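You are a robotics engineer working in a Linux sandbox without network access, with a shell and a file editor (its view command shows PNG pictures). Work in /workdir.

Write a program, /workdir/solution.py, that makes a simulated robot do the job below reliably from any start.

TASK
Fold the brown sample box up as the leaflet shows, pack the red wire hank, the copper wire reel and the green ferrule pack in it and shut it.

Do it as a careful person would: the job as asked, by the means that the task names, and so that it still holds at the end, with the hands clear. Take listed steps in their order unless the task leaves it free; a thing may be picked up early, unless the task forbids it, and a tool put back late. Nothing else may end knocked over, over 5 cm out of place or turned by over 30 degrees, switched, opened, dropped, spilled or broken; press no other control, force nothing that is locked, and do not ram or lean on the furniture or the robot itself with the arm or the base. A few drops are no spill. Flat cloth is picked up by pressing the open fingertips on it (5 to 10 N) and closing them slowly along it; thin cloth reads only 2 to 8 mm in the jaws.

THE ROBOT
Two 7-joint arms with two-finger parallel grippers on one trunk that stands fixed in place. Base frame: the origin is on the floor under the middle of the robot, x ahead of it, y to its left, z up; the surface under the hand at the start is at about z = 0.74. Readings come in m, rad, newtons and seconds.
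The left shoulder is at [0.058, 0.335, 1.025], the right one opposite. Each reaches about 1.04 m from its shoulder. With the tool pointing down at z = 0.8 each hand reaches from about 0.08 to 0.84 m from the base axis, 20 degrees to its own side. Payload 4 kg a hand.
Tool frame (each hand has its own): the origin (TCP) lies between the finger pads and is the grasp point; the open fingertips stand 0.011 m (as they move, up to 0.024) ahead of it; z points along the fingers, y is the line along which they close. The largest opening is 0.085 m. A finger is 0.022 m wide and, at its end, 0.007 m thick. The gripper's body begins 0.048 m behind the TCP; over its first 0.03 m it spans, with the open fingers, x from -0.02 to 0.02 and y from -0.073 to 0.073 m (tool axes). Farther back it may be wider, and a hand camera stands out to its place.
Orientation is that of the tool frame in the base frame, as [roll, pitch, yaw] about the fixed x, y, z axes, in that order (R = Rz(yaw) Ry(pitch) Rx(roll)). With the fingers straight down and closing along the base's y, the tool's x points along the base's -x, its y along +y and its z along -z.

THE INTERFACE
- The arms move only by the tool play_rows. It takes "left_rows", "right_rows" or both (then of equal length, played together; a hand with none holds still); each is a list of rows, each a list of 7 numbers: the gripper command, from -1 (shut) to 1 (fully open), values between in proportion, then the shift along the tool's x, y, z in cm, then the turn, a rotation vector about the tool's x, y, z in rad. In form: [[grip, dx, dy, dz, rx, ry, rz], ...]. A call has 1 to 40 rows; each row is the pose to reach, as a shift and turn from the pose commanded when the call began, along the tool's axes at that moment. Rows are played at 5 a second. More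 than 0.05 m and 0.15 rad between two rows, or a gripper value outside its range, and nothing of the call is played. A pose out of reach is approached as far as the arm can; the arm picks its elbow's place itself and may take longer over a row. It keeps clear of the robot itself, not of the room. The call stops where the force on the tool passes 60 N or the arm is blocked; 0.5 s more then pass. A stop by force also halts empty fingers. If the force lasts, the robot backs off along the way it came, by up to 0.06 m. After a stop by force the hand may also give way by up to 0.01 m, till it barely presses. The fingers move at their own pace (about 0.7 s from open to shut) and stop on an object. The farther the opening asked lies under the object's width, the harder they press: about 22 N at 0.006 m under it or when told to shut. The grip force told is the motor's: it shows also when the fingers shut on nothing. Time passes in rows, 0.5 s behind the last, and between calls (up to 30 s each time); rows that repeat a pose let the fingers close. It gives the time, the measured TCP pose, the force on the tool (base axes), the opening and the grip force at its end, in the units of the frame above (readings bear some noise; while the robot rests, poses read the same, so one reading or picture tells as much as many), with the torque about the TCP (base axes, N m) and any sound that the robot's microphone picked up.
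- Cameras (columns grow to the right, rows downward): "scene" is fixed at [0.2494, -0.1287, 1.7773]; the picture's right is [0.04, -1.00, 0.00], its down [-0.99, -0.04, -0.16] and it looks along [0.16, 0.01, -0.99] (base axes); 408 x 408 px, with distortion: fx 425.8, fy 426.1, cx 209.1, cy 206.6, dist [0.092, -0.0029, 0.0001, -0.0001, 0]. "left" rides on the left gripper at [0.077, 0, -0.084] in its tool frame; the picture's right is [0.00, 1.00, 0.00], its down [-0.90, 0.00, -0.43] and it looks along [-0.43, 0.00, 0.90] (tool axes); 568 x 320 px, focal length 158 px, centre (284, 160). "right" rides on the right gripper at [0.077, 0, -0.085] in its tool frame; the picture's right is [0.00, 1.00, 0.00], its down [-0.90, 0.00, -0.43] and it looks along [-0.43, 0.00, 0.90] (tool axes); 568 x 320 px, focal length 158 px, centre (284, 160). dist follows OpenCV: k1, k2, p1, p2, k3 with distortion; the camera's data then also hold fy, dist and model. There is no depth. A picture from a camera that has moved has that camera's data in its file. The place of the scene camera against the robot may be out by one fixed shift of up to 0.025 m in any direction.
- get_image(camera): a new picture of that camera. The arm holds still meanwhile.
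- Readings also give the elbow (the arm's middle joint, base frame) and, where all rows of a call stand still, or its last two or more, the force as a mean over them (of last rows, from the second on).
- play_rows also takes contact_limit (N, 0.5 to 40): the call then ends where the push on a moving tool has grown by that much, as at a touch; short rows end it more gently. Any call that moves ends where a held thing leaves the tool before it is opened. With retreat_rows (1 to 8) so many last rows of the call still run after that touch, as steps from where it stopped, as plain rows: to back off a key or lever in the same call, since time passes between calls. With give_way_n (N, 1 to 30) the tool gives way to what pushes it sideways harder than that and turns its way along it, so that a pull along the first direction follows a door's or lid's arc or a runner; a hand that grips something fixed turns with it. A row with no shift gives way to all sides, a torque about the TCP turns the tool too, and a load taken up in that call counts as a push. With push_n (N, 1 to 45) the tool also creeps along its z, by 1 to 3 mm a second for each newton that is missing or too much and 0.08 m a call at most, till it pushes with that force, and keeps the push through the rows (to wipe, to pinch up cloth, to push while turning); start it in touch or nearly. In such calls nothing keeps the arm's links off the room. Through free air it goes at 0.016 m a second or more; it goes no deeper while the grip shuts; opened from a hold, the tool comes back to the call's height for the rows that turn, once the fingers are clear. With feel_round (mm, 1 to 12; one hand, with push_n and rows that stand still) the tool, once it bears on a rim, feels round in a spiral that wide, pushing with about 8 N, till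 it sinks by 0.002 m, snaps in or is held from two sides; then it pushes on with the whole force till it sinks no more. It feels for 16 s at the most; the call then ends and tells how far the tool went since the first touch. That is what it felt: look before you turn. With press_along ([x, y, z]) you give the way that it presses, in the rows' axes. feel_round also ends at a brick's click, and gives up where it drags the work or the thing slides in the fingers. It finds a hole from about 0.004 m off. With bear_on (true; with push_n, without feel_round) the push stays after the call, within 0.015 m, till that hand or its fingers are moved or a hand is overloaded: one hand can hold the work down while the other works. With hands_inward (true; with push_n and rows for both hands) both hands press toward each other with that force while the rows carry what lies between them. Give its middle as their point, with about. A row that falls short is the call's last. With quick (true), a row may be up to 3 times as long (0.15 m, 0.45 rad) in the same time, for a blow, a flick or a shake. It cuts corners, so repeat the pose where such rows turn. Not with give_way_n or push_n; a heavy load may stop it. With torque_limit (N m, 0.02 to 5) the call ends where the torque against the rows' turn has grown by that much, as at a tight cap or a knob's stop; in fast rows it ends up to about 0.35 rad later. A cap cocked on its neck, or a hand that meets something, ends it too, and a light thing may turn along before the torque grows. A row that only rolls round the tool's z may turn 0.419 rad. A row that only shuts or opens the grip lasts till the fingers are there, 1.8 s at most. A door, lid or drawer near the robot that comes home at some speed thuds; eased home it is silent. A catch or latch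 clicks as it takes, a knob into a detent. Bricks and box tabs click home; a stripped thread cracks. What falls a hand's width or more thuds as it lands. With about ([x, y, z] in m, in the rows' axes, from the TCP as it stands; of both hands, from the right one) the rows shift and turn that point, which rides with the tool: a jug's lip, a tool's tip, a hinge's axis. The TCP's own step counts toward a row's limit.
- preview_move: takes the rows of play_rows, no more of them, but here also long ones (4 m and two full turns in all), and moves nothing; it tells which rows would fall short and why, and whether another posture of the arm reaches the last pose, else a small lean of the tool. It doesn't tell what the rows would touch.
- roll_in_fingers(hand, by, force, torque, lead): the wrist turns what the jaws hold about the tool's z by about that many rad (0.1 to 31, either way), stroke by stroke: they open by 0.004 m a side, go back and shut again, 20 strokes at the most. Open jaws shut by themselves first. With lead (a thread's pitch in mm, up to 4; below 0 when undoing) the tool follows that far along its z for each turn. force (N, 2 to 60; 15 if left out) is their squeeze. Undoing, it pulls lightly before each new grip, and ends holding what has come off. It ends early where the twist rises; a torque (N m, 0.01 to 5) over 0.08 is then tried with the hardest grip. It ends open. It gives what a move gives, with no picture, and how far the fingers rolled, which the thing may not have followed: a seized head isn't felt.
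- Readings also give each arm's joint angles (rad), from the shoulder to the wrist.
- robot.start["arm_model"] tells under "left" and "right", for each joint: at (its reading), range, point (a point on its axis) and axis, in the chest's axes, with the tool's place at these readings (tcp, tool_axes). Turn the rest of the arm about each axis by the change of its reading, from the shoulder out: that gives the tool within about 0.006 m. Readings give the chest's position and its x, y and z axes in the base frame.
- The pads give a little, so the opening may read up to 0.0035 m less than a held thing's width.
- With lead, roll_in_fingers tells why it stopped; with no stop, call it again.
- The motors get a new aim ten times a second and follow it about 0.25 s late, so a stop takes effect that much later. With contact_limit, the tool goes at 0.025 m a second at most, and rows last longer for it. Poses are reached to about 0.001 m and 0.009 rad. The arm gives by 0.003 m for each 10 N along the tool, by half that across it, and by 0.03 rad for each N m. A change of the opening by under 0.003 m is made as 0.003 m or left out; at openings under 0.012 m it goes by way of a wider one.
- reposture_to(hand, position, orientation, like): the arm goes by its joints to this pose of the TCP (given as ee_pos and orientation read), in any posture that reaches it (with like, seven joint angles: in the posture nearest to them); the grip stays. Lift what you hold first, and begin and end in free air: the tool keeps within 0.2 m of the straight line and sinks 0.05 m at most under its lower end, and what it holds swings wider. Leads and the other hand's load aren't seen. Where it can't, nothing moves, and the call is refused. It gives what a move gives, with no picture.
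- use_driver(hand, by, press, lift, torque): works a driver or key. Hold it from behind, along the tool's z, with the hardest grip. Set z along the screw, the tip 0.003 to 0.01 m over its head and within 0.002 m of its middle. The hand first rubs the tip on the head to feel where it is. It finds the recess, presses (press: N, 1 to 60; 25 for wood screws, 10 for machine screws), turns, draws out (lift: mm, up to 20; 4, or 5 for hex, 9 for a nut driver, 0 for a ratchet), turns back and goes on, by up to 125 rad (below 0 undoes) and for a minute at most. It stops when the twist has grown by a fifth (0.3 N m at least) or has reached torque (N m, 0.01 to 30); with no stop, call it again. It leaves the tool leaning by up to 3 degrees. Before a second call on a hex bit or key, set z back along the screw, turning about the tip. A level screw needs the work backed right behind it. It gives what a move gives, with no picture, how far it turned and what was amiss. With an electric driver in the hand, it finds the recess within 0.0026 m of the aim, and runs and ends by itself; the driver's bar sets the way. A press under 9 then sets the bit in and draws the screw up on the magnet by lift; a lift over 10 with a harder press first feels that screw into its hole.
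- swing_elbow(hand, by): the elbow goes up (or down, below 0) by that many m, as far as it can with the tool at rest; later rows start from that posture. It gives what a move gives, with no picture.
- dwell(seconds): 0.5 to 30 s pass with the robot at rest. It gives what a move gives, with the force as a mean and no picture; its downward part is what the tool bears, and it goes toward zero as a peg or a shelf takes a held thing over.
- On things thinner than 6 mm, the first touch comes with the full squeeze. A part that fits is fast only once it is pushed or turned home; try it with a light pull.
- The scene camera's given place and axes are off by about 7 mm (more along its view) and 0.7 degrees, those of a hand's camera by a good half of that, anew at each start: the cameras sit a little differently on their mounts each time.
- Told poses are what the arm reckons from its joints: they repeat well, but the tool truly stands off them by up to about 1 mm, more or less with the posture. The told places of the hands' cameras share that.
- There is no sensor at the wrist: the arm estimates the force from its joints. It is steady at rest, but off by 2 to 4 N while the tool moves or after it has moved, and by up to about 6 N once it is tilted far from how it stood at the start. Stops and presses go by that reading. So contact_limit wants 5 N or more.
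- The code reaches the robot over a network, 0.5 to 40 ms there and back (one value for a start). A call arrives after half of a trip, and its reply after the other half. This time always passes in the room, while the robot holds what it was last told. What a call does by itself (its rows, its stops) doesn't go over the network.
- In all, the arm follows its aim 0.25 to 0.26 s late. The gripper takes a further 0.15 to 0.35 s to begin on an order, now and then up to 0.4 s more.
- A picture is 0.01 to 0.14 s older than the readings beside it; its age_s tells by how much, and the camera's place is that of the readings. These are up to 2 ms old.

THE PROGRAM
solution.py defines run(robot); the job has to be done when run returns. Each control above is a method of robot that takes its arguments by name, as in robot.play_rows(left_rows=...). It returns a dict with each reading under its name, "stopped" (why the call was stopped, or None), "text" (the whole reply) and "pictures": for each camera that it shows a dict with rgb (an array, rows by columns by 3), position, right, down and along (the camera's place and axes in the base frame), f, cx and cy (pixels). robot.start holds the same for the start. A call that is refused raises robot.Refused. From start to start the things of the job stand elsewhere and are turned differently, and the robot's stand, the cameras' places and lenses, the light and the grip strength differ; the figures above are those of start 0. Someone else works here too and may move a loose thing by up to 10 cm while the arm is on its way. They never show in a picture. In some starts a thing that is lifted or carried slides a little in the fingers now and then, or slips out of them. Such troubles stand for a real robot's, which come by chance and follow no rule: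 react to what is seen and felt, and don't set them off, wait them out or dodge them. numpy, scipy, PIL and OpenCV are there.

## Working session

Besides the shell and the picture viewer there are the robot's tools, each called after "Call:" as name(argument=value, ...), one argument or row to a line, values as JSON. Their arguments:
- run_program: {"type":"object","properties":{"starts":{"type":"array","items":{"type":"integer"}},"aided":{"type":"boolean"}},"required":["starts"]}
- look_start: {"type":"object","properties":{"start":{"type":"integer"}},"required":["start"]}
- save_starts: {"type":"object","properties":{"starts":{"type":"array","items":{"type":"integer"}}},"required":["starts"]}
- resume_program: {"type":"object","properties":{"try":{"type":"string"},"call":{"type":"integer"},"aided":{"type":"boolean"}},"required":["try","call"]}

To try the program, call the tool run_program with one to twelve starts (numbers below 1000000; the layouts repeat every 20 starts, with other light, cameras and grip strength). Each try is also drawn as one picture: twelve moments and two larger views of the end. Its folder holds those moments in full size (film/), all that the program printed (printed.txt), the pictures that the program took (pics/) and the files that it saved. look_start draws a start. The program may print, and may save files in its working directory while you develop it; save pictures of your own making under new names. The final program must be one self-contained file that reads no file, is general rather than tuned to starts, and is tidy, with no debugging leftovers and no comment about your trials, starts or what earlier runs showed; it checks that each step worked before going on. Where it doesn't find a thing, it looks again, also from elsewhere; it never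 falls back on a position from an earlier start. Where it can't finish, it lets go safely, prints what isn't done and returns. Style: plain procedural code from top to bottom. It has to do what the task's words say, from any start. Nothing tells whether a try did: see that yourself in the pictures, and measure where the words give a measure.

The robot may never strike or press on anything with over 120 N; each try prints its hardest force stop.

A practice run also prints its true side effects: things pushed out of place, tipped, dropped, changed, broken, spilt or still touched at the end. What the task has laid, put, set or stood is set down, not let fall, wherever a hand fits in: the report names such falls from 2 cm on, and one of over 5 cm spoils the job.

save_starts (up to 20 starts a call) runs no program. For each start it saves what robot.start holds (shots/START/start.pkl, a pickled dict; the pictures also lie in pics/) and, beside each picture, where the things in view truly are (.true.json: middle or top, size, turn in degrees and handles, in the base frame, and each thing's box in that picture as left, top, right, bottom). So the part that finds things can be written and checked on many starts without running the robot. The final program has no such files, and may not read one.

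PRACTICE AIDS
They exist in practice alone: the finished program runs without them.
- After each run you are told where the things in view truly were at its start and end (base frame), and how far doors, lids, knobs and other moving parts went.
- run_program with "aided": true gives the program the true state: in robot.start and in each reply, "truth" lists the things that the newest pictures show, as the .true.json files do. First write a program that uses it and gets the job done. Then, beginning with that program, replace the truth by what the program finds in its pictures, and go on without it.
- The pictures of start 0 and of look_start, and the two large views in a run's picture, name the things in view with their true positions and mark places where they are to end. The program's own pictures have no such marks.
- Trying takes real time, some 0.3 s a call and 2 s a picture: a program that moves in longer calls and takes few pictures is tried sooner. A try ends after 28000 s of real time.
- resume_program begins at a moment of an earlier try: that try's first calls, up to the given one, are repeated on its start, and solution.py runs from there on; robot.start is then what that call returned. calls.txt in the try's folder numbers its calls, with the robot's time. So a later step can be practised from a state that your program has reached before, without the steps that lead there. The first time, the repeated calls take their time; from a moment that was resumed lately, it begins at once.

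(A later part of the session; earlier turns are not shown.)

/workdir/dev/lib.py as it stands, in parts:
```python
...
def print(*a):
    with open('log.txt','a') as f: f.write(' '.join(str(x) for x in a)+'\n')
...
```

```bash
cd /workdir; cat dev/e20.py; for f in e8 e9 e10 e11 e12 e13 e14; do echo "--- $f"; cat dev/$f.py; done; cat t1.py; cat t3.py; ls runs | tail -20; ls runs/040_start5
```

```text
import pickle
def run(robot):
    init(robot); ready()
    out=[]
    def at(x,y,z,phi,w=85.): return (np.array([x,y,z],float),about([0,0,1],phi)@D0,w)
    def shot():
        for h in (L_,R_):
            r=robot.get_image(camera=h); note(r); c=dict(r['pictures'][h]); c['hand']=h; c['tool']=meas(h); out.append(c)
    play(left=at(480,170,1060,0),right=at(480,-250,1060,0)); shot()
    truebox(); o=S['o']
    Rl=S['B']@tool((0,-1),0,(0,-1)); Rr=S['B']@tool((0,1),0,(0,1))
    P=lambda u,v,z: o+S['B']@np.array([u,v,z])
    play(left=(P(0,-70,200),Rl,85.),right=(P(0,170,200),Rr,85.)); shot()
    play(left=(P(20,-110,180),S['B']@tool((0,-1),0,(-1,0)),85.),right=(P(20,170,180),S['B']@tool((0,1),0,(-1,0)),85.)); shot()
    play(left=(P(0,-170,200),Rr,85.),right=(P(0,230,200),Rl,85.)); shot()
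    pickle.dump(dict(pics=out,T=S['T'],o=o,B=S['B']),open('data.pkl','wb')); mark('end')
--- e8
TOP={1:167,-1:171}
def run(robot):
    init(robot); truebox()
    sides(); mark('sides')
    ears(1); truebox(); mark('back ears')
    ears(-1); truebox(); mark('front ears')
    front1(); mark('front1')
--- e9
def run(robot):
    init(robot); truebox()
    Rh=tool((0,1),15,(0,1))
    lift(R_,90); mv(R_,pose([0,112,90],Rh,0)); press(R_,(0,112),Rh,(0,0,33))
    R=tool((0,-1),0,(0,-1))
    mv(L_,[pose([0,-240,70],S['B'].T@cur(L_)[1],60),pose([0,-220,70],R,0),pose([0,-220,70],R,0),pose([0,-220,4],R,0)])
    mv(L_,[rollpose(*a) for a in ((0,23,0),(2,32,0),(6,38,0),(12,44,0),(20,48,0),(30,52,0),(42,55,42),(54,58,42),(64,60,42),(70,64,44),(76,72,46),(82,82,52),(86,92,58))])
    for a in ((89,98,44),(90,110,46),(90,120,47),(90,130,47),(90,140,47),(90,150,47),(90,158,47)):
        mv(L_,[rollpose(*a)]*2,step=10); print(a,short(*NM),force(L_).round(1),tipof(L_).round(1))
        if np.linalg.norm(force(L_))>35: break
    mark('rolled')
    for k in range(20):
        r=play(left=[shifted(L_,[0,-2.5,0.3])]*2,right=[shifted(R_,[0,1.5,0])]*2); print(k,short(*NM),force(L_).round(1),tipof(L_).round(1),force(R_).round(1),angs())
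        if np.linalg.norm(force(L_))>48 or 'click' in r['text']: break
    snap('left'); mv(L_,[shifted(L_,[0,25,0]),shifted(L_,[0,35,60]),shifted(L_,[0,-20,110])]); print(angs(*NM)); lift(R_,120); snap('left')
--- e10
def run(robot):
    init(robot); truebox()
    t=tipof(L_); R=S['B'].T@cur(L_)[1]; R0=tool((0,-1),0,(0,-1))
    print(t)
    mv(L_,[pose(t+[0,15,0],R,0),pose(t+[0,20,20],R,0),pose(t+[0,20,65],R,0),pose([0,-85,75],R0,0),pose([0,-85,64],R0,0)],step=15); show(angs(*NM),L_,R_)
    for z in (60,58,56,54,52,50,48,46,44):
        r=mv(L_,[pose([0,-85,z],R0,0)]*2); print(z,short(*NM),force(L_).round(1),tipof(L_).round(1))
    print(r['text'])
    mv(L_,pose([0,-85,110],R0,0),step=15); print(angs(*NM)); lift(R_,120); snap('left')
--- e11
def run(robot):
    init(robot); truebox()
    front1(); front2(); front3(); truebox(); mark('front')
    if truenow()['front wall']['now']<85: return
    wings(); mark('wings')
    flap(130); mark('flap')
    backup(); mark('back')
--- e12
def run(robot):
    init(robot); truebox()
    front1(); mark('f1'); front2(); mark('f2'); iron(); mark('ironed'); tuck(); truebox(); mark('front')
--- e13
def run(robot):
    init(robot); truebox()
    wings(); mark('wings')
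    flap(130); mark('flap')
    backup(); truebox(); mark('back')
    shut1(); mark('shut1'); shut2(); mark('shut2'); shut3(); mark('shut3')
--- e14
def run(robot):
    init(robot); restore()
    shut1(); mark('shut1'); shut2(); mark('shut2'); shut3(); mark('shut3')
import pickle,numpy as np,cv2
from scipy.spatial.transform import Rotation as Rot
np.set_printoptions(suppress=True,precision=2,linewidth=200)
for s in range(20):
    d=pickle.load(open(f'shots/{s}/start.pkl','rb')); o=''
    for h in ('left','right'):
        c=d['pictures'][h]; R=Rot.from_euler('xyz',d[h+'_orientation']).as_matrix()
        o+=f" {(R.T@(np.array(c['position'])-d[h+'_ee_pos'])*1000).round()} {R.T@c['along']} {R.T@c['right']} f{c['f']:.0f} {c['rgb'].shape[:2]} {'D' if 'dist' in c else ''}"
    print(s,o)
print(c.keys())
def project(c,P):
    d=P/1000-c['position']; z=d@c['along']; x=d@c['right']/z; y=d@c['down']/z
    return c['cx']+c['f']*x, c['cy']+c.get('fy',c['f'])*y
D=pickle.load(open('runs/040_start5/data.pkl','rb'))
V,U=np.meshgrid(np.arange(-215,360,1/3),np.arange(-145,145,1/3))
P=np.dstack([U,V,U*0+3])@D['B'].T+D['o']
c=D['pics'][5]; u,v=project(c,P)
im=cv2.remap(c['rgb'],u.astype('f4'),v.astype('f4'),cv2.INTER_CUBIC)[...,::-1].copy()
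for g in range(-200,360,20): cv2.line(im,((g+215)*3,0),((g+215)*3,900),(255,255,255) if g%100==0 else (90,90,90),1)
for g in range(-140,145,20): cv2.line(im,(0,(g+145)*3),(1800,(g+145)*3),(255,255,255) if g%100==0 else (90,90,90),1)
cv2.imwrite('v.png',im)
import pickle,sys,json; sys.path.insert(0,'dev')
from vis import *
rows=[]
for nm in ('copper wire reel','red wire hank','green ferrule pack'):
    ims=[]
    for s in range(20):
        d=pickle.load(open(f'shots/{s}/start.pkl','rb')); c=d['pictures']['left']
        T={t['name']:t for k in ('scene','left','right') for t in json.load(open(f'shots/{s}/pics/000_{k}.true.json'))['things']}
        p=np.array(T[nm]['centre'])*1000; g=np.arange(-64,64,0.75); V,U=np.meshgrid(-g,-g)
        uv=project(c,np.zeros(9),np.dstack([U+p[0],V+p[1],U*0+758])).astype('f4')
        ims.append(cv2.remap(c['rgb'],uv[...,0],uv[...,1],cv2.INTER_CUBIC)[...,::-1])
    rows+=[np.hstack(ims[:10]),np.hstack(ims[10:])]
cv2.imwrite('v.png',np.vstack(rows))
print(T['copper wire reel'],T['red wire hank'],T['green ferrule pack'],sep='\n')
024_start2
025_start2
026_start2
027_start2
028_start2
029_start2
030_start2
031_start2
032_start2
033_start2
034_start2
035_start2
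036_start2
037_start2
038_start2
039_start2
040_start0
040_start14
040_start5
040_start7
calls.txt
data.pkl
film
film.png
log.txt
pics
printed.txt
solution.py
states.txt
```

View /workdir/start0/pics/000_scene.png

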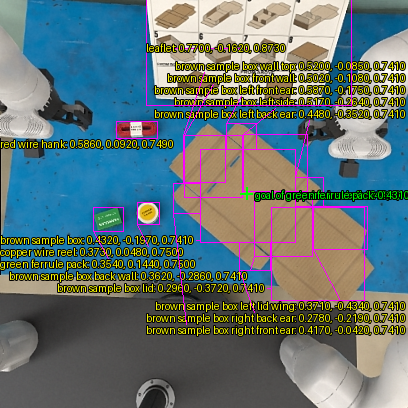

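```bash
cd /workdir; ls runs/00* | head -60; ls pics | head; cat runs/039_start2/log.txt | cut -c1-200 | head -60; cat tab.py
```

```text
runs/002_start0:
calls.txt
film
film.png
pics
printed.txt
solution.py

runs/003_start10:
calls.txt
film
film.png
pics
printed.txt
solution.py

runs/004_start10:
calls.txt
film
film.png
pics
printed.txt
solution.py

runs/005_start10:
calls.txt
film
film.png
log.txt
pics
printed.txt
solution.py

runs/006_start10:
calls.txt
film
film.png
log.txt
pics
printed.txt
solution.py

runs/007_start10:
calls.txt
film
film.png
log.txt
pics
printed.txt
solution.py

runs/008_start10:
calls.txt
film
film.png
log.txt
pics
printed.txt
solution.py

pressed  box [ 0. -0.  3.] 176.0 t=429.2 | l tip [  0.5 -76.9  62.8] cmd [  1.3 -78.5  55.6] F [ 3.7 -0.3 15.3] w 0.0
? 2.4 62.1 93.7 93.7 [ 0.7  1.1 -1.9] [ 3.9 -1.3 15.3]  box [ 0. -0.  4.] 176.0
83.2 6.5 62.1 93.6 93.7 [ 2.4 -0.1  0. ] [ 3.9 -2.  15.5]  box [ 0. -0.  5.] 176.0
90.5 28.0 62.1 93.6 93.7 [0.7 0.3 0. ] [ 3.7 -0.8 15.3]  box [ 0. -0.  3.] 176.0
90.5 47.6 62.1 93.6 93.7 [0.9 0.6 0.9] [ 3.3 -0.5 15.3]  box [ 0. -0.  3.] 176.0
90.5 49.1 62.1 93.6 93.7 [0.5 0.1 0. ]  box [ 0. -0.  4.] 176.0
90.5 49.2 62.1 93.6 93.7 [-0.1  0.5 -0.8]  box [ 0. -0.  3.] 176.0
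90.5 66.3 62.1 93.6 93.7 [ 0.5  2.1 -0.5]  box [ 0. -0.  3.] 176.0
   q l [ 0.   0.5 -0.3  1.8 -1.2  0.5 -1.5] [ 0.6  0.7  0.   2.  -0.7  0.7 -0.7]
   q r [-1.   0.3 -0.7  1.7 -0.9  0.3 -0.6] [0.5 0.8 0.  2.2 0.3 1.4 0.9]
===== shut1 t 442.0
90.5 66.3 62.1 93.6 93.7  box [ 0. -0.  3.] 176.0
90.4 66.2 63.3 93.6 93.7 [ 1.  -1.1 -1.6] [0.5 0.5 0.5]  box [ 0. -0.  3.] 176.0
90.4 64.9 79.2 93.6 93.7 [ 0.5 -2.3 -1.3] [1.  2.4 2.8]  box [ 0. -0.  3.] 176.0
90.1 64.6 95.9 93.6 93.7 [ 0.8 -2.6 -1.4] [1.1 2.1 3.5]  box [ 0. -0.  3.] 176.0
16 90.5 70.6 104.8 93.6 93.7 [ 0.9 -2.  -1.4] [-0.6  2.1  1.5]  box [ 0. -0.  3.] 176.0
12 90.3 74.4 104.8 93.6 93.7 [ 0.1 -2.2 -2.4] [1.9 2.1 0.1]  box [ 1. -0.  3.] 177.0
9 89.1 78.5 103.3 93.6 93.7 [ 0.2 -2.3 -1.6] [-0.3  0.4  1.7]  box [ 0. -0.  3.] 177.0
7 86.9 82.5 95.8 93.6 93.7 [-0.  -3.  -1.9] [-0.   0.2  1.7]  box [0. 1. 3.] 177.0
87.0 83.7 92.3 93.6 93.7 [ 0.7 -1.  -0.3]  box [ 0. -3.  3.] 177.0
       {'lid': 83.7, 'back wall': 87.0, 'wall top': 85.7, 'lid flap': 92.3, 'right back ear': 91.0, 'left back ear': 90.4, 'front wall': 89.5, 'inner wall': 93.5, 'right lid wing': 93.7, 'left lid win
3 87.2 87.4 90.9 93.6 93.7 [1.3 0.6 0.4]  box [ 2. -4.  3.] 177.0
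0 87.5 90.9 88.6 93.5 93.6 [ 2.5 -0.6 -0.3]  box [ 1. -4.  3.] 177.0
   q l [ 0.1  0.6 -0.2  1.9 -1.   0.5 -1.5] [ 0.7  0.7  0.3  2.  -0.7  0.7 -0.8]
   q r [-0.1  0.6 -0.4  2.  -0.7  0.4 -0.2] [ 0.5  0.6  0.1  2.1 -0.4  0.5  0.4]
===== shut2 t 454.4
pressed  box [ 1. -4.  3.] 177.0 t=461.0 | l tip [ -1.5 -66.5  51.3] cmd [ -0.4 -66.6  44.9] F [ 3.2 -1.1 10.4] w 0.0
87.8 94.6 85.2 93.4 93.5
87.8 94.6 85.2 93.4 93.5
87.8 94.5 85.2 93.4 93.5
87.8 94.5 85.2 93.4 93.5
       {'wall top': 85.7, 'lid': 94.5, 'inner wall': 93.5, 'front wall': 89.5, 'lid flap': 85.2, 'back wall': 87.8, 'left back ear': 89.5, 'right back ear': 89.5, 'left lid wing': 93.4, 'right lid win
       {'wall top': 85.7, 'lid': 94.5, 'inner wall': 93.5, 'front wall': 89.5, 'lid flap': 85.2, 'back wall': 87.8, 'left back ear': 89.5, 'right back ear': 89.5, 'left lid wing': 93.4, 'right lid win
   q l [ 0.7  0.5  0.3  1.7 -0.7  0.6 -1.7] [ 0.8  0.6  0.4  1.9 -0.5  0.9 -1.4]
   q r [ 0.5  0.3  0.1  1.8 -0.4  0.5 -0.3] [ 0.6  0.6  0.2  2.  -0.3  0.9 -0.2]
===== shut3 t 485.0
import json, numpy as np, pickle
for s in range(20):
    T={}
    for c in ['scene','left','right']:
        for t in json.load(open(f'shots/{s}/pics/000_{c}.true.json'))['things']:
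            T[t['name']]=t
    b=T['brown sample box']; i=T['brown sample box inside']
    d=pickle.load(open(f'shots/{s}/start.pkl','rb'))
    l=T.get('leaflet',{})
    print(s,b['centre'],b['size'],b['yaw'], 'leaf',l.get('centre'),l.get('yaw'), 'L',d['left_ee_pos'],'R',d['right_ee_pos'], d['chest position'][2])
    print('     ',[(n[:3],T[n]['centre'],T[n]['size'],T[n]['yaw']) for n in ['red wire hank','copper wire reel','green ferrule pack'] if n in T],[k for k in T if k[:3] not in('bro','red','cop','gre','lea') ])
```

```bash
cd /workdir; for f in e3 e4 e5 e6 e7; do echo "--- $f"; head -30 dev/$f.py | cut -c1-220; done; python3 tab.py | cut -c1-200
```

```text
--- e3
def yawof(): return np.degrees(np.arctan2(S['B'][1,0],S['B'][0,0]))%360
def drag(to,yaw):
    at={L_:(0,-115),R_:(0,100)}
    R={L_:tool((0,-1),10,(0,-1)),R_:tool((0,1),10,(0,1))}
    both=lambda z:{h:pose([*at[h],z[h] if isinstance(z,dict) else z],R[h],0) for h in at}
    y0=yawof(); o0=S['o'].copy()
    play(**both(120)); play(**both(12)); f0={h:force(h)[2] for h in at}
    z={h:1. for h in at}
    for i in range(3):
        play(**{h:[p]*2 for h,p in both(z).items()},step=6)
        z={h:z[h]-0.4*(12-(force(h)[2]-f0[h])) for h in at}
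    show('drag',L_,R_)
    path={h:[] for h in at}
    n=int(max(np.linalg.norm(o0[:2]-to)/10,abs(yaw-y0)/3))+1
    for t in np.linspace(0,1,n+1)[1:]:
        setbox(o0+(np.array([*to,740])-o0)*t,y0+(yaw-y0)*t)
        for h,p in both(z).items(): path[h].append(p)
    play(**path); show('dragged '+angs(),L_,R_); play(**both(10),step=6); play(**both(120))
def crease(h,H,n,L,cam,name,tops,W=60,push=10,holder=None):
    H=np.array([*H,0.]); n=np.array([*n,0.]); up=np.array([0,0,1.])
    Rr=tool(n[:2],4,cam); sd=np.sign(Rr[:,1]@n)
    F=lambda r,z,w=W: fing(H+n*r+up*z,Rr,w,sd)
    hh,at,Rh=holder
    play(**{hh:pose([*at,90],Rh,0),h:F(L+7,90)}); mv(h,F(L+7,8))
    mv(h,F(L+7,-5),step=2,contact_limit=6)
    z=(tipof(h)+sd*Rr[:,1]*W/2)[2]-1.5; print('z',z)
    press(hh,at,Rh,(0,0,33))
    mv(h,F(L,z))
    play(**{hh:[shifted(hh,n*k) for k in (2,4,5)],h:[F(L-push*k/3,z) for k in (1,2,3)]}); show('push '+angs(),h,hh)
    def arc(a0,a,r): return [F(r*np.cos(rad(b)),z*max(0,1-b/20)+2*min(1,b/10)+r*np.sin(rad(b))) for b in np.linspace(a0,a,int(abs(a-a0)/4)+2)[1:]]
--- e4
def yawof(): return np.degrees(np.arctan2(S['B'][1,0],S['B'][0,0]))%360
def drag(to,yaw):
    at={L_:(0,-115),R_:(0,100)}
    R={L_:tool((0,-1),10,(0,-1)),R_:tool((0,1),10,(0,1))}
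    both=lambda z:{h:pose([*at[h],z[h] if isinstance(z,dict) else z],R[h],0) for h in at}
    y0=yawof(); o0=S['o'].copy()
    play(**both(120)); play(**both(12)); f0={h:force(h)[2] for h in at}
    z={h:1. for h in at}
    for i in range(3):
        play(**{h:[p]*2 for h,p in both(z).items()},step=6)
        z={h:z[h]-0.4*(12-(force(h)[2]-f0[h])) for h in at}
    show('drag',L_,R_)
    path={h:[] for h in at}
    n=int(max(np.linalg.norm(o0[:2]-to)/10,abs(yaw-y0)/3))+1
    for t in np.linspace(0,1,n+1)[1:]:
        setbox(o0+(np.array([*to,740])-o0)*t,y0+(yaw-y0)*t)
        for h,p in both(z).items(): path[h].append(p)
    play(**path); show('dragged '+angs(),L_,R_); play(**both(10),step=6); play(**both(120))
def crease(h,H,n,L,cam,name,tops,W=60,push=10,holder=None):
    H=np.array([*H,0.]); n=np.array([*n,0.]); up=np.array([0,0,1.])
    Rr=tool(n[:2],4,cam); sd=np.sign(Rr[:,1]@n)
    F=lambda r,z,w=W: fing(H+n*r+up*z,Rr,w,sd)
    hh,at,Rh=holder
    play(**{hh:pose([*at,90],Rh,0),h:F(L+7,90)}); mv(h,F(L+7,8))
    mv(h,F(L+7,-5),step=2,contact_limit=6)
    z=(tipof(h)+sd*Rr[:,1]*W/2)[2]-1.5; print('z',z)
    press(hh,at,Rh,(0,0,33))
    mv(h,F(L,z))
    play(**{hh:[shifted(hh,n*k) for k in (2,4,5)],h:[F(L-push*k/3,z) for k in (1,2,3)]}); show('push '+angs(),h,hh)
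    def arc(a0,a,r): return [F(r*np.cos(rad(b)),z*max(0,1-b/20)+2*min(1,b/10)+r*np.sin(rad(b))) for b in np.linspace(a0,a,int(abs(a-a0)/4)+2)[1:]]
--- e5
def run(robot):
    init(robot); truebox(); ready(); mark('ready')
    drag(np.array([430,-50]),180); snap('scene'); truebox(); mark('dragged')
    sides(); mark('sides')
    ears(1); truebox(); mark('back ears')
    ears(-1); truebox(); mark('front ears')
    front1(); mark('front1'); front2(); mark('front2')
--- e6
def run(robot):
    init(robot); truebox()
    ears(-1); truebox(); mark('front ears')
    front1(); mark('front1'); front2(); mark('front2')
--- e7
def run(robot):
    init(robot); truebox()
    R=tool((0,-1),0,(0,-1))
    mv(L_,[pose([0,-240,70],S['B'].T@cur(L_)[1],60),pose([0,-220,70],R,0),pose([0,-220,70],R,0),pose([0,-220,4],R,0)])
    mv(L_,[rollpose(*a) for a in ((0,23,0),(2,32,0),(6,38,0),(12,44,0),(20,48,0),(30,52,0),(42,55,42),(54,58,42),(64,60,42),(70,64,44),(76,72,46),(82,82,48),(86,92,50))])
    for a in ((89,98,30),(90,110,31),(90,120,31),(90,130,31),(90,140,31),(90,150,31),(90,160,31),(90,160,36),(90,160,42),(90,165,42)):
        mv(L_,[rollpose(*a)]*2,step=10); print(a,short(*NM),force(L_).round(1))
        if np.linalg.norm(force(L_))>35: break
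    mark('rolled')
    for k in range(12):
        play(left=[shifted(L_,[0,-2.5,0.6])]*2,right=[shifted(R_,[0,1.2,0])]*2); print(k,short(*NM),force(L_).round(1),tipof(L_).round(1),force(R_).round(1),angs())
        if np.linalg.norm(force(L_))>35: break
    snap('left'); mv(L_,[shifted(L_,[0,25,0]),shifted(L_,[0,25,60]),shifted(L_,[0,-20,110])]); print(angs(*NM)); lift(R_,120); snap('left')
0 [0.432, -0.197, 0.741] [0.163, 0.173, 0.003] 142.0 leaf [0.77, -0.162, 0.873] -90.0 L [0.5079, 0.1939, 0.9969] R [0.4989, -0.3353, 0.9969] 1.025
      [('red', [0.586, 0.092, 0.749], [0.103, 0.039, 0.018], -84.0), ('cop', [0.373, 0.048, 0.75], [0.052, 0.052, 0.02], -59.0), ('gre', [0.354, 0.144, 0.75], [0.06, 0.04, 0.02], 111.0)] []
1 [0.432, -0.232, 0.741] [0.163, 0.173, 0.003] -154.0 leaf None None L [0.5354, 0.0931, 0.9748] R [0.5022, -0.3569, 1.005] 1.0248
      [('red', [0.536, 0.187, 0.749], [0.103, 0.039, 0.018], -108.0), ('cop', [0.385, 0.072, 0.75], [0.052, 0.052, 0.02], 21.0), ('gre', [0.582, 0.018, 0.75], [0.06, 0.04, 0.02], 175.0)] []
2 [0.397, -0.123, 0.741] [0.163, 0.173, 0.003] 167.0 leaf [0.767, -0.045, 0.873] -90.0 L [0.462, 0.2858, 1.0419] R [0.4509, -0.0904, 1.065] 1.0247
      [('red', [0.341, 0.248, 0.749], [0.103, 0.039, 0.018], -125.0), ('cop', [0.562, 0.245, 0.75], [0.052, 0.052, 0.02], -82.0), ('gre', [0.432, 0.335, 0.75], [0.06, 0.04, 0.02], 104.0)] []
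3 [0.509, -0.19, 0.741] [0.163, 0.173, 0.003] 179.0 leaf None None L [0.5238, 0.1449, 0.984] R [0.4721, -0.2698, 1.0107] 1.0249
      [('red', [0.525, 0.155, 0.749], [0.103, 0.039, 0.018], -123.0), ('cop', [0.319, -0.114, 0.75], [0.052, 0.052, 0.02], -10.0), ('gre', [0.376, 0.202, 0.75], [0.06, 0.04, 0.02], -142.0)] []
4 [0.45, -0.236, 0.741] [0.163, 0.173, 0.003] 176.0 leaf None None L [0.5213, 0.1527, 1.0319] R [0.476, -0.2624, 1.0247] 1.0248
      [('red', [0.601, 0.062, 0.749], [0.103, 0.039, 0.018], 7.0), ('cop', [0.476, 0.065, 0.75], [0.052, 0.052, 0.02], 85.0), ('gre', [0.355, 0.107, 0.75], [0.06, 0.04, 0.02], 133.0)] []
5 [0.535, -0.186, 0.741] [0.163, 0.173, 0.003] 149.0 leaf None None L [0.4456, 0.1136, 1.0741] R [0.4768, -0.2607, 1.0038] 1.0248
      [('red', [0.616, 0.131, 0.749], [0.103, 0.039, 0.018], -68.0), ('cop', [0.328, 0.193, 0.75], [0.052, 0.052, 0.02], 59.0), ('gre', [0.366, -0.049, 0.75], [0.06, 0.04, 0.02], -63.0)] []
6 [0.389, -0.13, 0.741] [0.163, 0.173, 0.003] 166.0 leaf [0.721, -0.267, 0.873] -76.0 L [0.4897, 0.2361, 1.0494] R [0.5162, -0.1703, 0.9837] 1.0247
      [('red', [0.436, 0.182, 0.749], [0.103, 0.039, 0.018], 72.0), ('cop', [0.633, 0.008, 0.75], [0.052, 0.052, 0.02], 76.0), ('gre', [0.314, 0.123, 0.75], [0.06, 0.04, 0.02], 12.0)] []
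7 [0.479, -0.018, 0.741] [0.163, 0.173, 0.003] 171.0 leaf None None L [0.4423, 0.3157, 1.0631] R [0.4577, -0.0445, 0.9963] 1.0246
      [('red', [0.74, 0.173, 0.749], [0.103, 0.039, 0.018], 18.0), ('cop', [0.456, 0.356, 0.75], [0.052, 0.052, 0.02], -61.0), ('gre', [0.437, 0.241, 0.75], [0.06, 0.04, 0.02], 76.0)] []
8 [0.485, -0.161, 0.741] [0.163, 0.173, 0.003] -171.0 leaf [0.759, -0.126, 0.873] -76.0 L [0.4387, 0.1375, 1.0608] R [0.4899, -0.2356, 1.0043] 1.0248
      [('red', [0.555, 0.08, 0.749], [0.103, 0.039, 0.018], 102.0), ('cop', [0.572, 0.196, 0.75], [0.052, 0.052, 0.02], 42.0), ('gre', [0.439, 0.112, 0.75], [0.06, 0.04, 0.02], -161.0)] []
9 [0.425, -0.169, 0.741] [0.163, 0.173, 0.003] -158.0 leaf None None L [0.4464, 0.1099, 1.0666] R [0.5038, -0.2038, 1.0256] 1.0249
      [('red', [0.664, 0.032, 0.749], [0.103, 0.039, 0.018], -90.0), ('cop', [0.51, 0.098, 0.75], [0.052, 0.052, 0.02], 94.0), ('gre', [0.389, 0.187, 0.75], [0.06, 0.04, 0.02], 75.0)] []
10 [0.491, -0.127, 0.741] [0.163, 0.173, 0.003] 171.0 leaf [0.759, -0.175, 0.873] -89.0 L [0.5139, 0.1757, 0.9867] R [0.5083, -0.1909, 1.0403] 1.0248
      [('red', [0.448, 0.239, 0.749], [0.103, 0.039, 0.018], -142.0), ('cop', [0.295, 0.158, 0.75], [0.052, 0.052, 0.02], 99.0), ('gre', [0.304, 0.043, 0.75], [0.06, 0.04, 0.02], -4.0)] []
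11 [0.389, -0.127, 0.741] [0.163, 0.173, 0.003] -178.0 leaf [0.734, -0.162, 0.873] -101.0 L [0.4743, 0.265, 1.0079] R [0.5345, -0.095, 0.9788] 1.0247
      [('red', [0.449, 0.201, 0.749], [0.103, 0.039, 0.018], -89.0), ('cop', [0.38, 0.17, 0.75], [0.052, 0.052, 0.02], -171.0), ('gre', [0.297, 0.209, 0.75], [0.06, 0.04, 0.02], -152.0)] []
12 [0.476, -0.235, 0.741] [0.163, 0.173, 0.003] -157.0 leaf [0.795, -0.22, 0.873] -87.0 L [0.513, 0.1802, 0.9863] R [0.4876, -0.2414, 1.0716] 1.0248
      [('red', [0.7, 0.108, 0.749], [0.103, 0.039, 0.018], 35.0), ('cop', [0.603, -0.029, 0.75], [0.052, 0.052, 0.02], -113.0), ('gre', [0.488, 0.129, 0.75], [0.06, 0.04, 0.02], 180.0)] []
13 [0.379, -0.164, 0.741] [0.163, 0.173, 0.003] 175.0 leaf [0.767, -0.302, 0.873] -78.0 L [0.5177, 0.1657, 1.0188] R [0.4932, -0.2282, 0.9794] 1.0247
      [('red', [0.638, 0.117, 0.749], [0.103, 0.039, 0.018], 32.0), ('cop', [0.512, 0.056, 0.75], [0.052, 0.052, 0.02], 87.0), ('gre', [0.472, 0.15, 0.75], [0.06, 0.04, 0.02], 172.0)] []
14 [0.335, -0.176, 0.741] [0.163, 0.173, 0.003] -167.0 leaf [0.71, -0.23, 0.873] -88.0 L [0.5149, 0.1739, 1.0015] R [0.4977, -0.2178, 1.0493] 1.0248
      [('red', [0.447, 0.138, 0.749], [0.103, 0.039, 0.018], -151.0), ('cop', [0.295, 0.139, 0.75], [0.052, 0.052, 0.02], -45.0), ('gre', [0.566, 0.162, 0.75], [0.06, 0.04, 0.02], -160.0)] []
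15 [0.534, -0.135, 0.741] [0.163, 0.173, 0.003] -176.0 leaf None None L [0.5079, 0.1932, 1.0247] R [0.5047, -0.2013, 0.9786] 1.0249
      [('red', [0.573, 0.141, 0.749], [0.103, 0.039, 0.018], 60.0), ('cop', [0.464, 0.143, 0.75], [0.052, 0.052, 0.02], -70.0), ('gre', [0.355, 0.048, 0.75], [0.06, 0.04, 0.02], -111.0)] []
16 [0.52, -0.211, 0.741] [0.163, 0.173, 0.003] 146.0 leaf None None L [0.5283, 0.1265, 0.9926] R [0.4709, -0.2718, 1.0766] 1.0246
      [('red', [0.605, 0.284, 0.749], [0.103, 0.039, 0.018], -169.0), ('cop', [0.476, 0.005, 0.75], [0.052, 0.052, 0.02], -67.0), ('gre', [0.675, 0.029, 0.75], [0.06, 0.04, 0.02], 133.0)] []
17 [0.464, -0.113, 0.741] [0.163, 0.173, 0.003] -165.0 leaf None None L [0.4982, 0.2173, 1.0449] R [0.4392, -0.1371, 1.073] 1.0247
      [('red', [0.452, 0.247, 0.749], [0.103, 0.039, 0.018], 119.0), ('cop', [0.623, 0.251, 0.75], [0.052, 0.052, 0.02], 8.0), ('gre', [0.53, 0.116, 0.75], [0.06, 0.04, 0.02], 109.0)] []
18 [0.48, -0.25, 0.741] [0.163, 0.173, 0.003] -155.0 leaf None None L [0.5202, 0.1577, 1.0218] R [0.505, -0.3652, 1.01] 1.0249
      [('red', [0.476, 0.14, 0.749], [0.103, 0.039, 0.018], 152.0), ('cop', [0.639, 0.137, 0.75], [0.052, 0.052, 0.02], -161.0), ('gre', [0.403, 0.019, 0.75], [0.06, 0.04, 0.02], 44.0)] []
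19 [0.445, -0.031, 0.741] [0.163, 0.173, 0.003] -171.0 leaf None None L [0.4952, 0.4412, 1.0277] R [0.3759, 0.0151, 1.0133] 1.0249
      [('red', [0.537, 0.301, 0.749], [0.103, 0.039, 0.018], 172.0), ('cop', [0.572, 0.396, 0.75], [0.052, 0.052, 0.02], 82.0), ('gre', [0.39, 0.302, 0.75], [0.06, 0.04, 0.02], -33.0)] []
```

```bash
cd /workdir; ls runs/002_start0/pics runs/003_start10/pics | head -40; ./pv r=040_5 s=1.4 0:8
```

```text
runs/002_start0/pics:
000_left.json
000_left.png
000_right.json
000_right.png
000_scene.json
000_scene.png
002_right.json
002_right.png
004_right.json
004_right.png
006_right.json
006_right.png
009_right.json
009_right.png
011_right.json
011_right.png
013_right.json
013_right.png
016_right.json
016_right.png
018_right.json
018_right.png
020_right.json
020_right.png

runs/003_start10/pics:
000_left.json
000_left.png
000_right.json
000_right.png
000_scene.json
000_scene.png
017_left.json
017_left.png
018_right.json
018_right.png
020_left.json
020_left.png
022_left.json
/workdir/runs/040_start5 ['006_left.png', '007_right.png', '009_left.png', '010_right.png', '013_left.png', '014_right.png', '016_left.png', '017_right.png']
```

View /workdir/v.png

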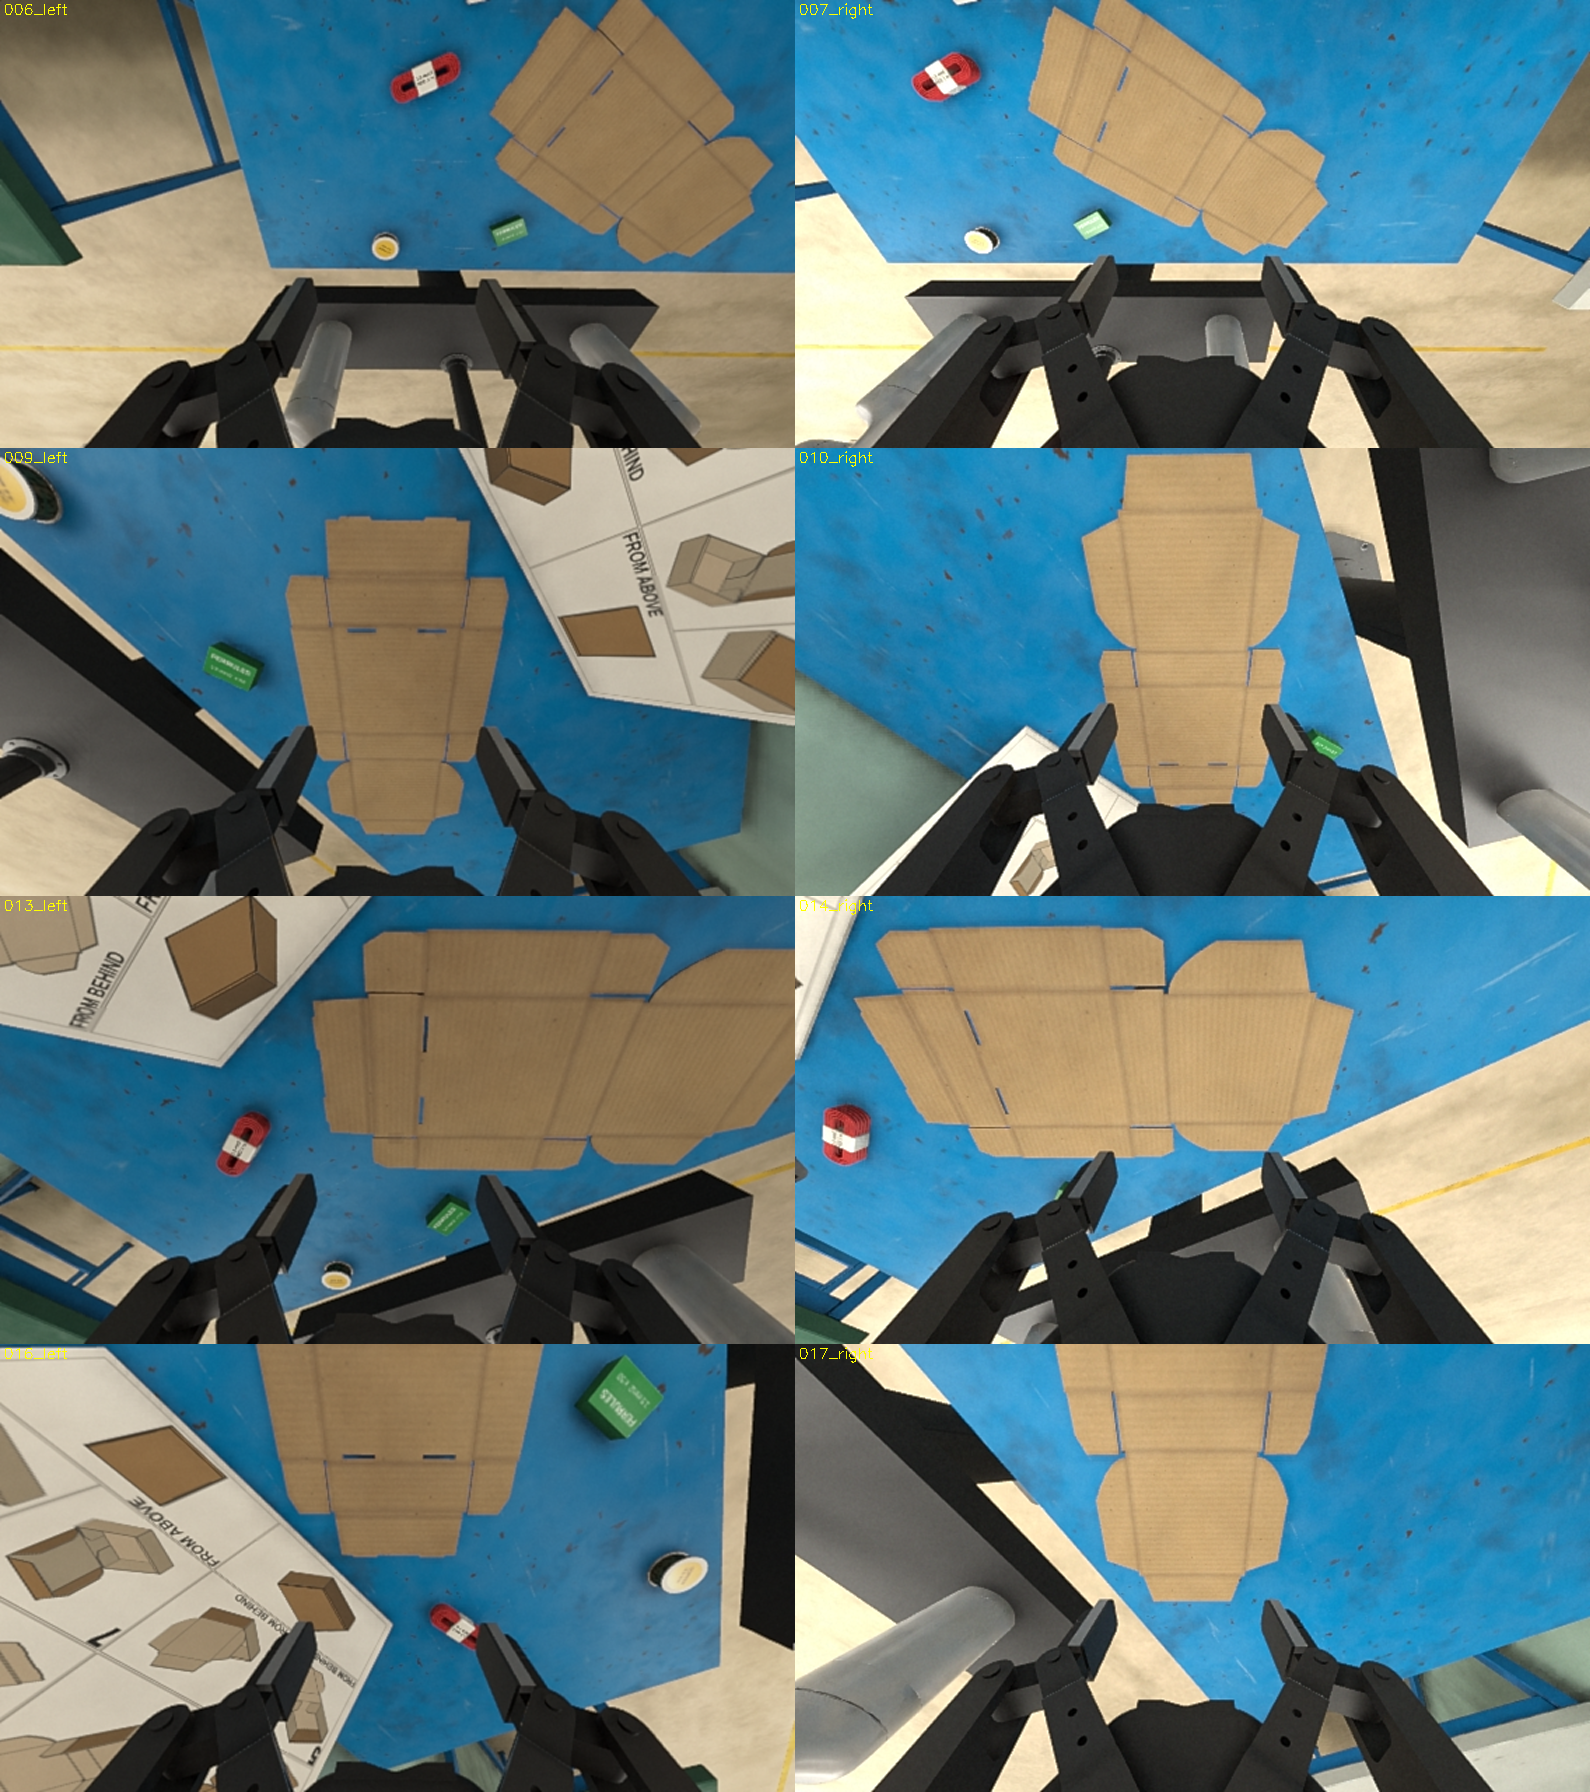

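```bash
cd /workdir; ./pv r=002_0 s=1.5 0:6; python3 - <<'E'
import cv2
im=cv2.imread('/workdir/v.png'); print(im.shape)
E
```

```text
/workdir/runs/002_start0 ['002_right.png', '004_right.png', '006_right.png', '009_right.png', '011_right.png', '013_right.png']
(1440, 1704, 3)
```

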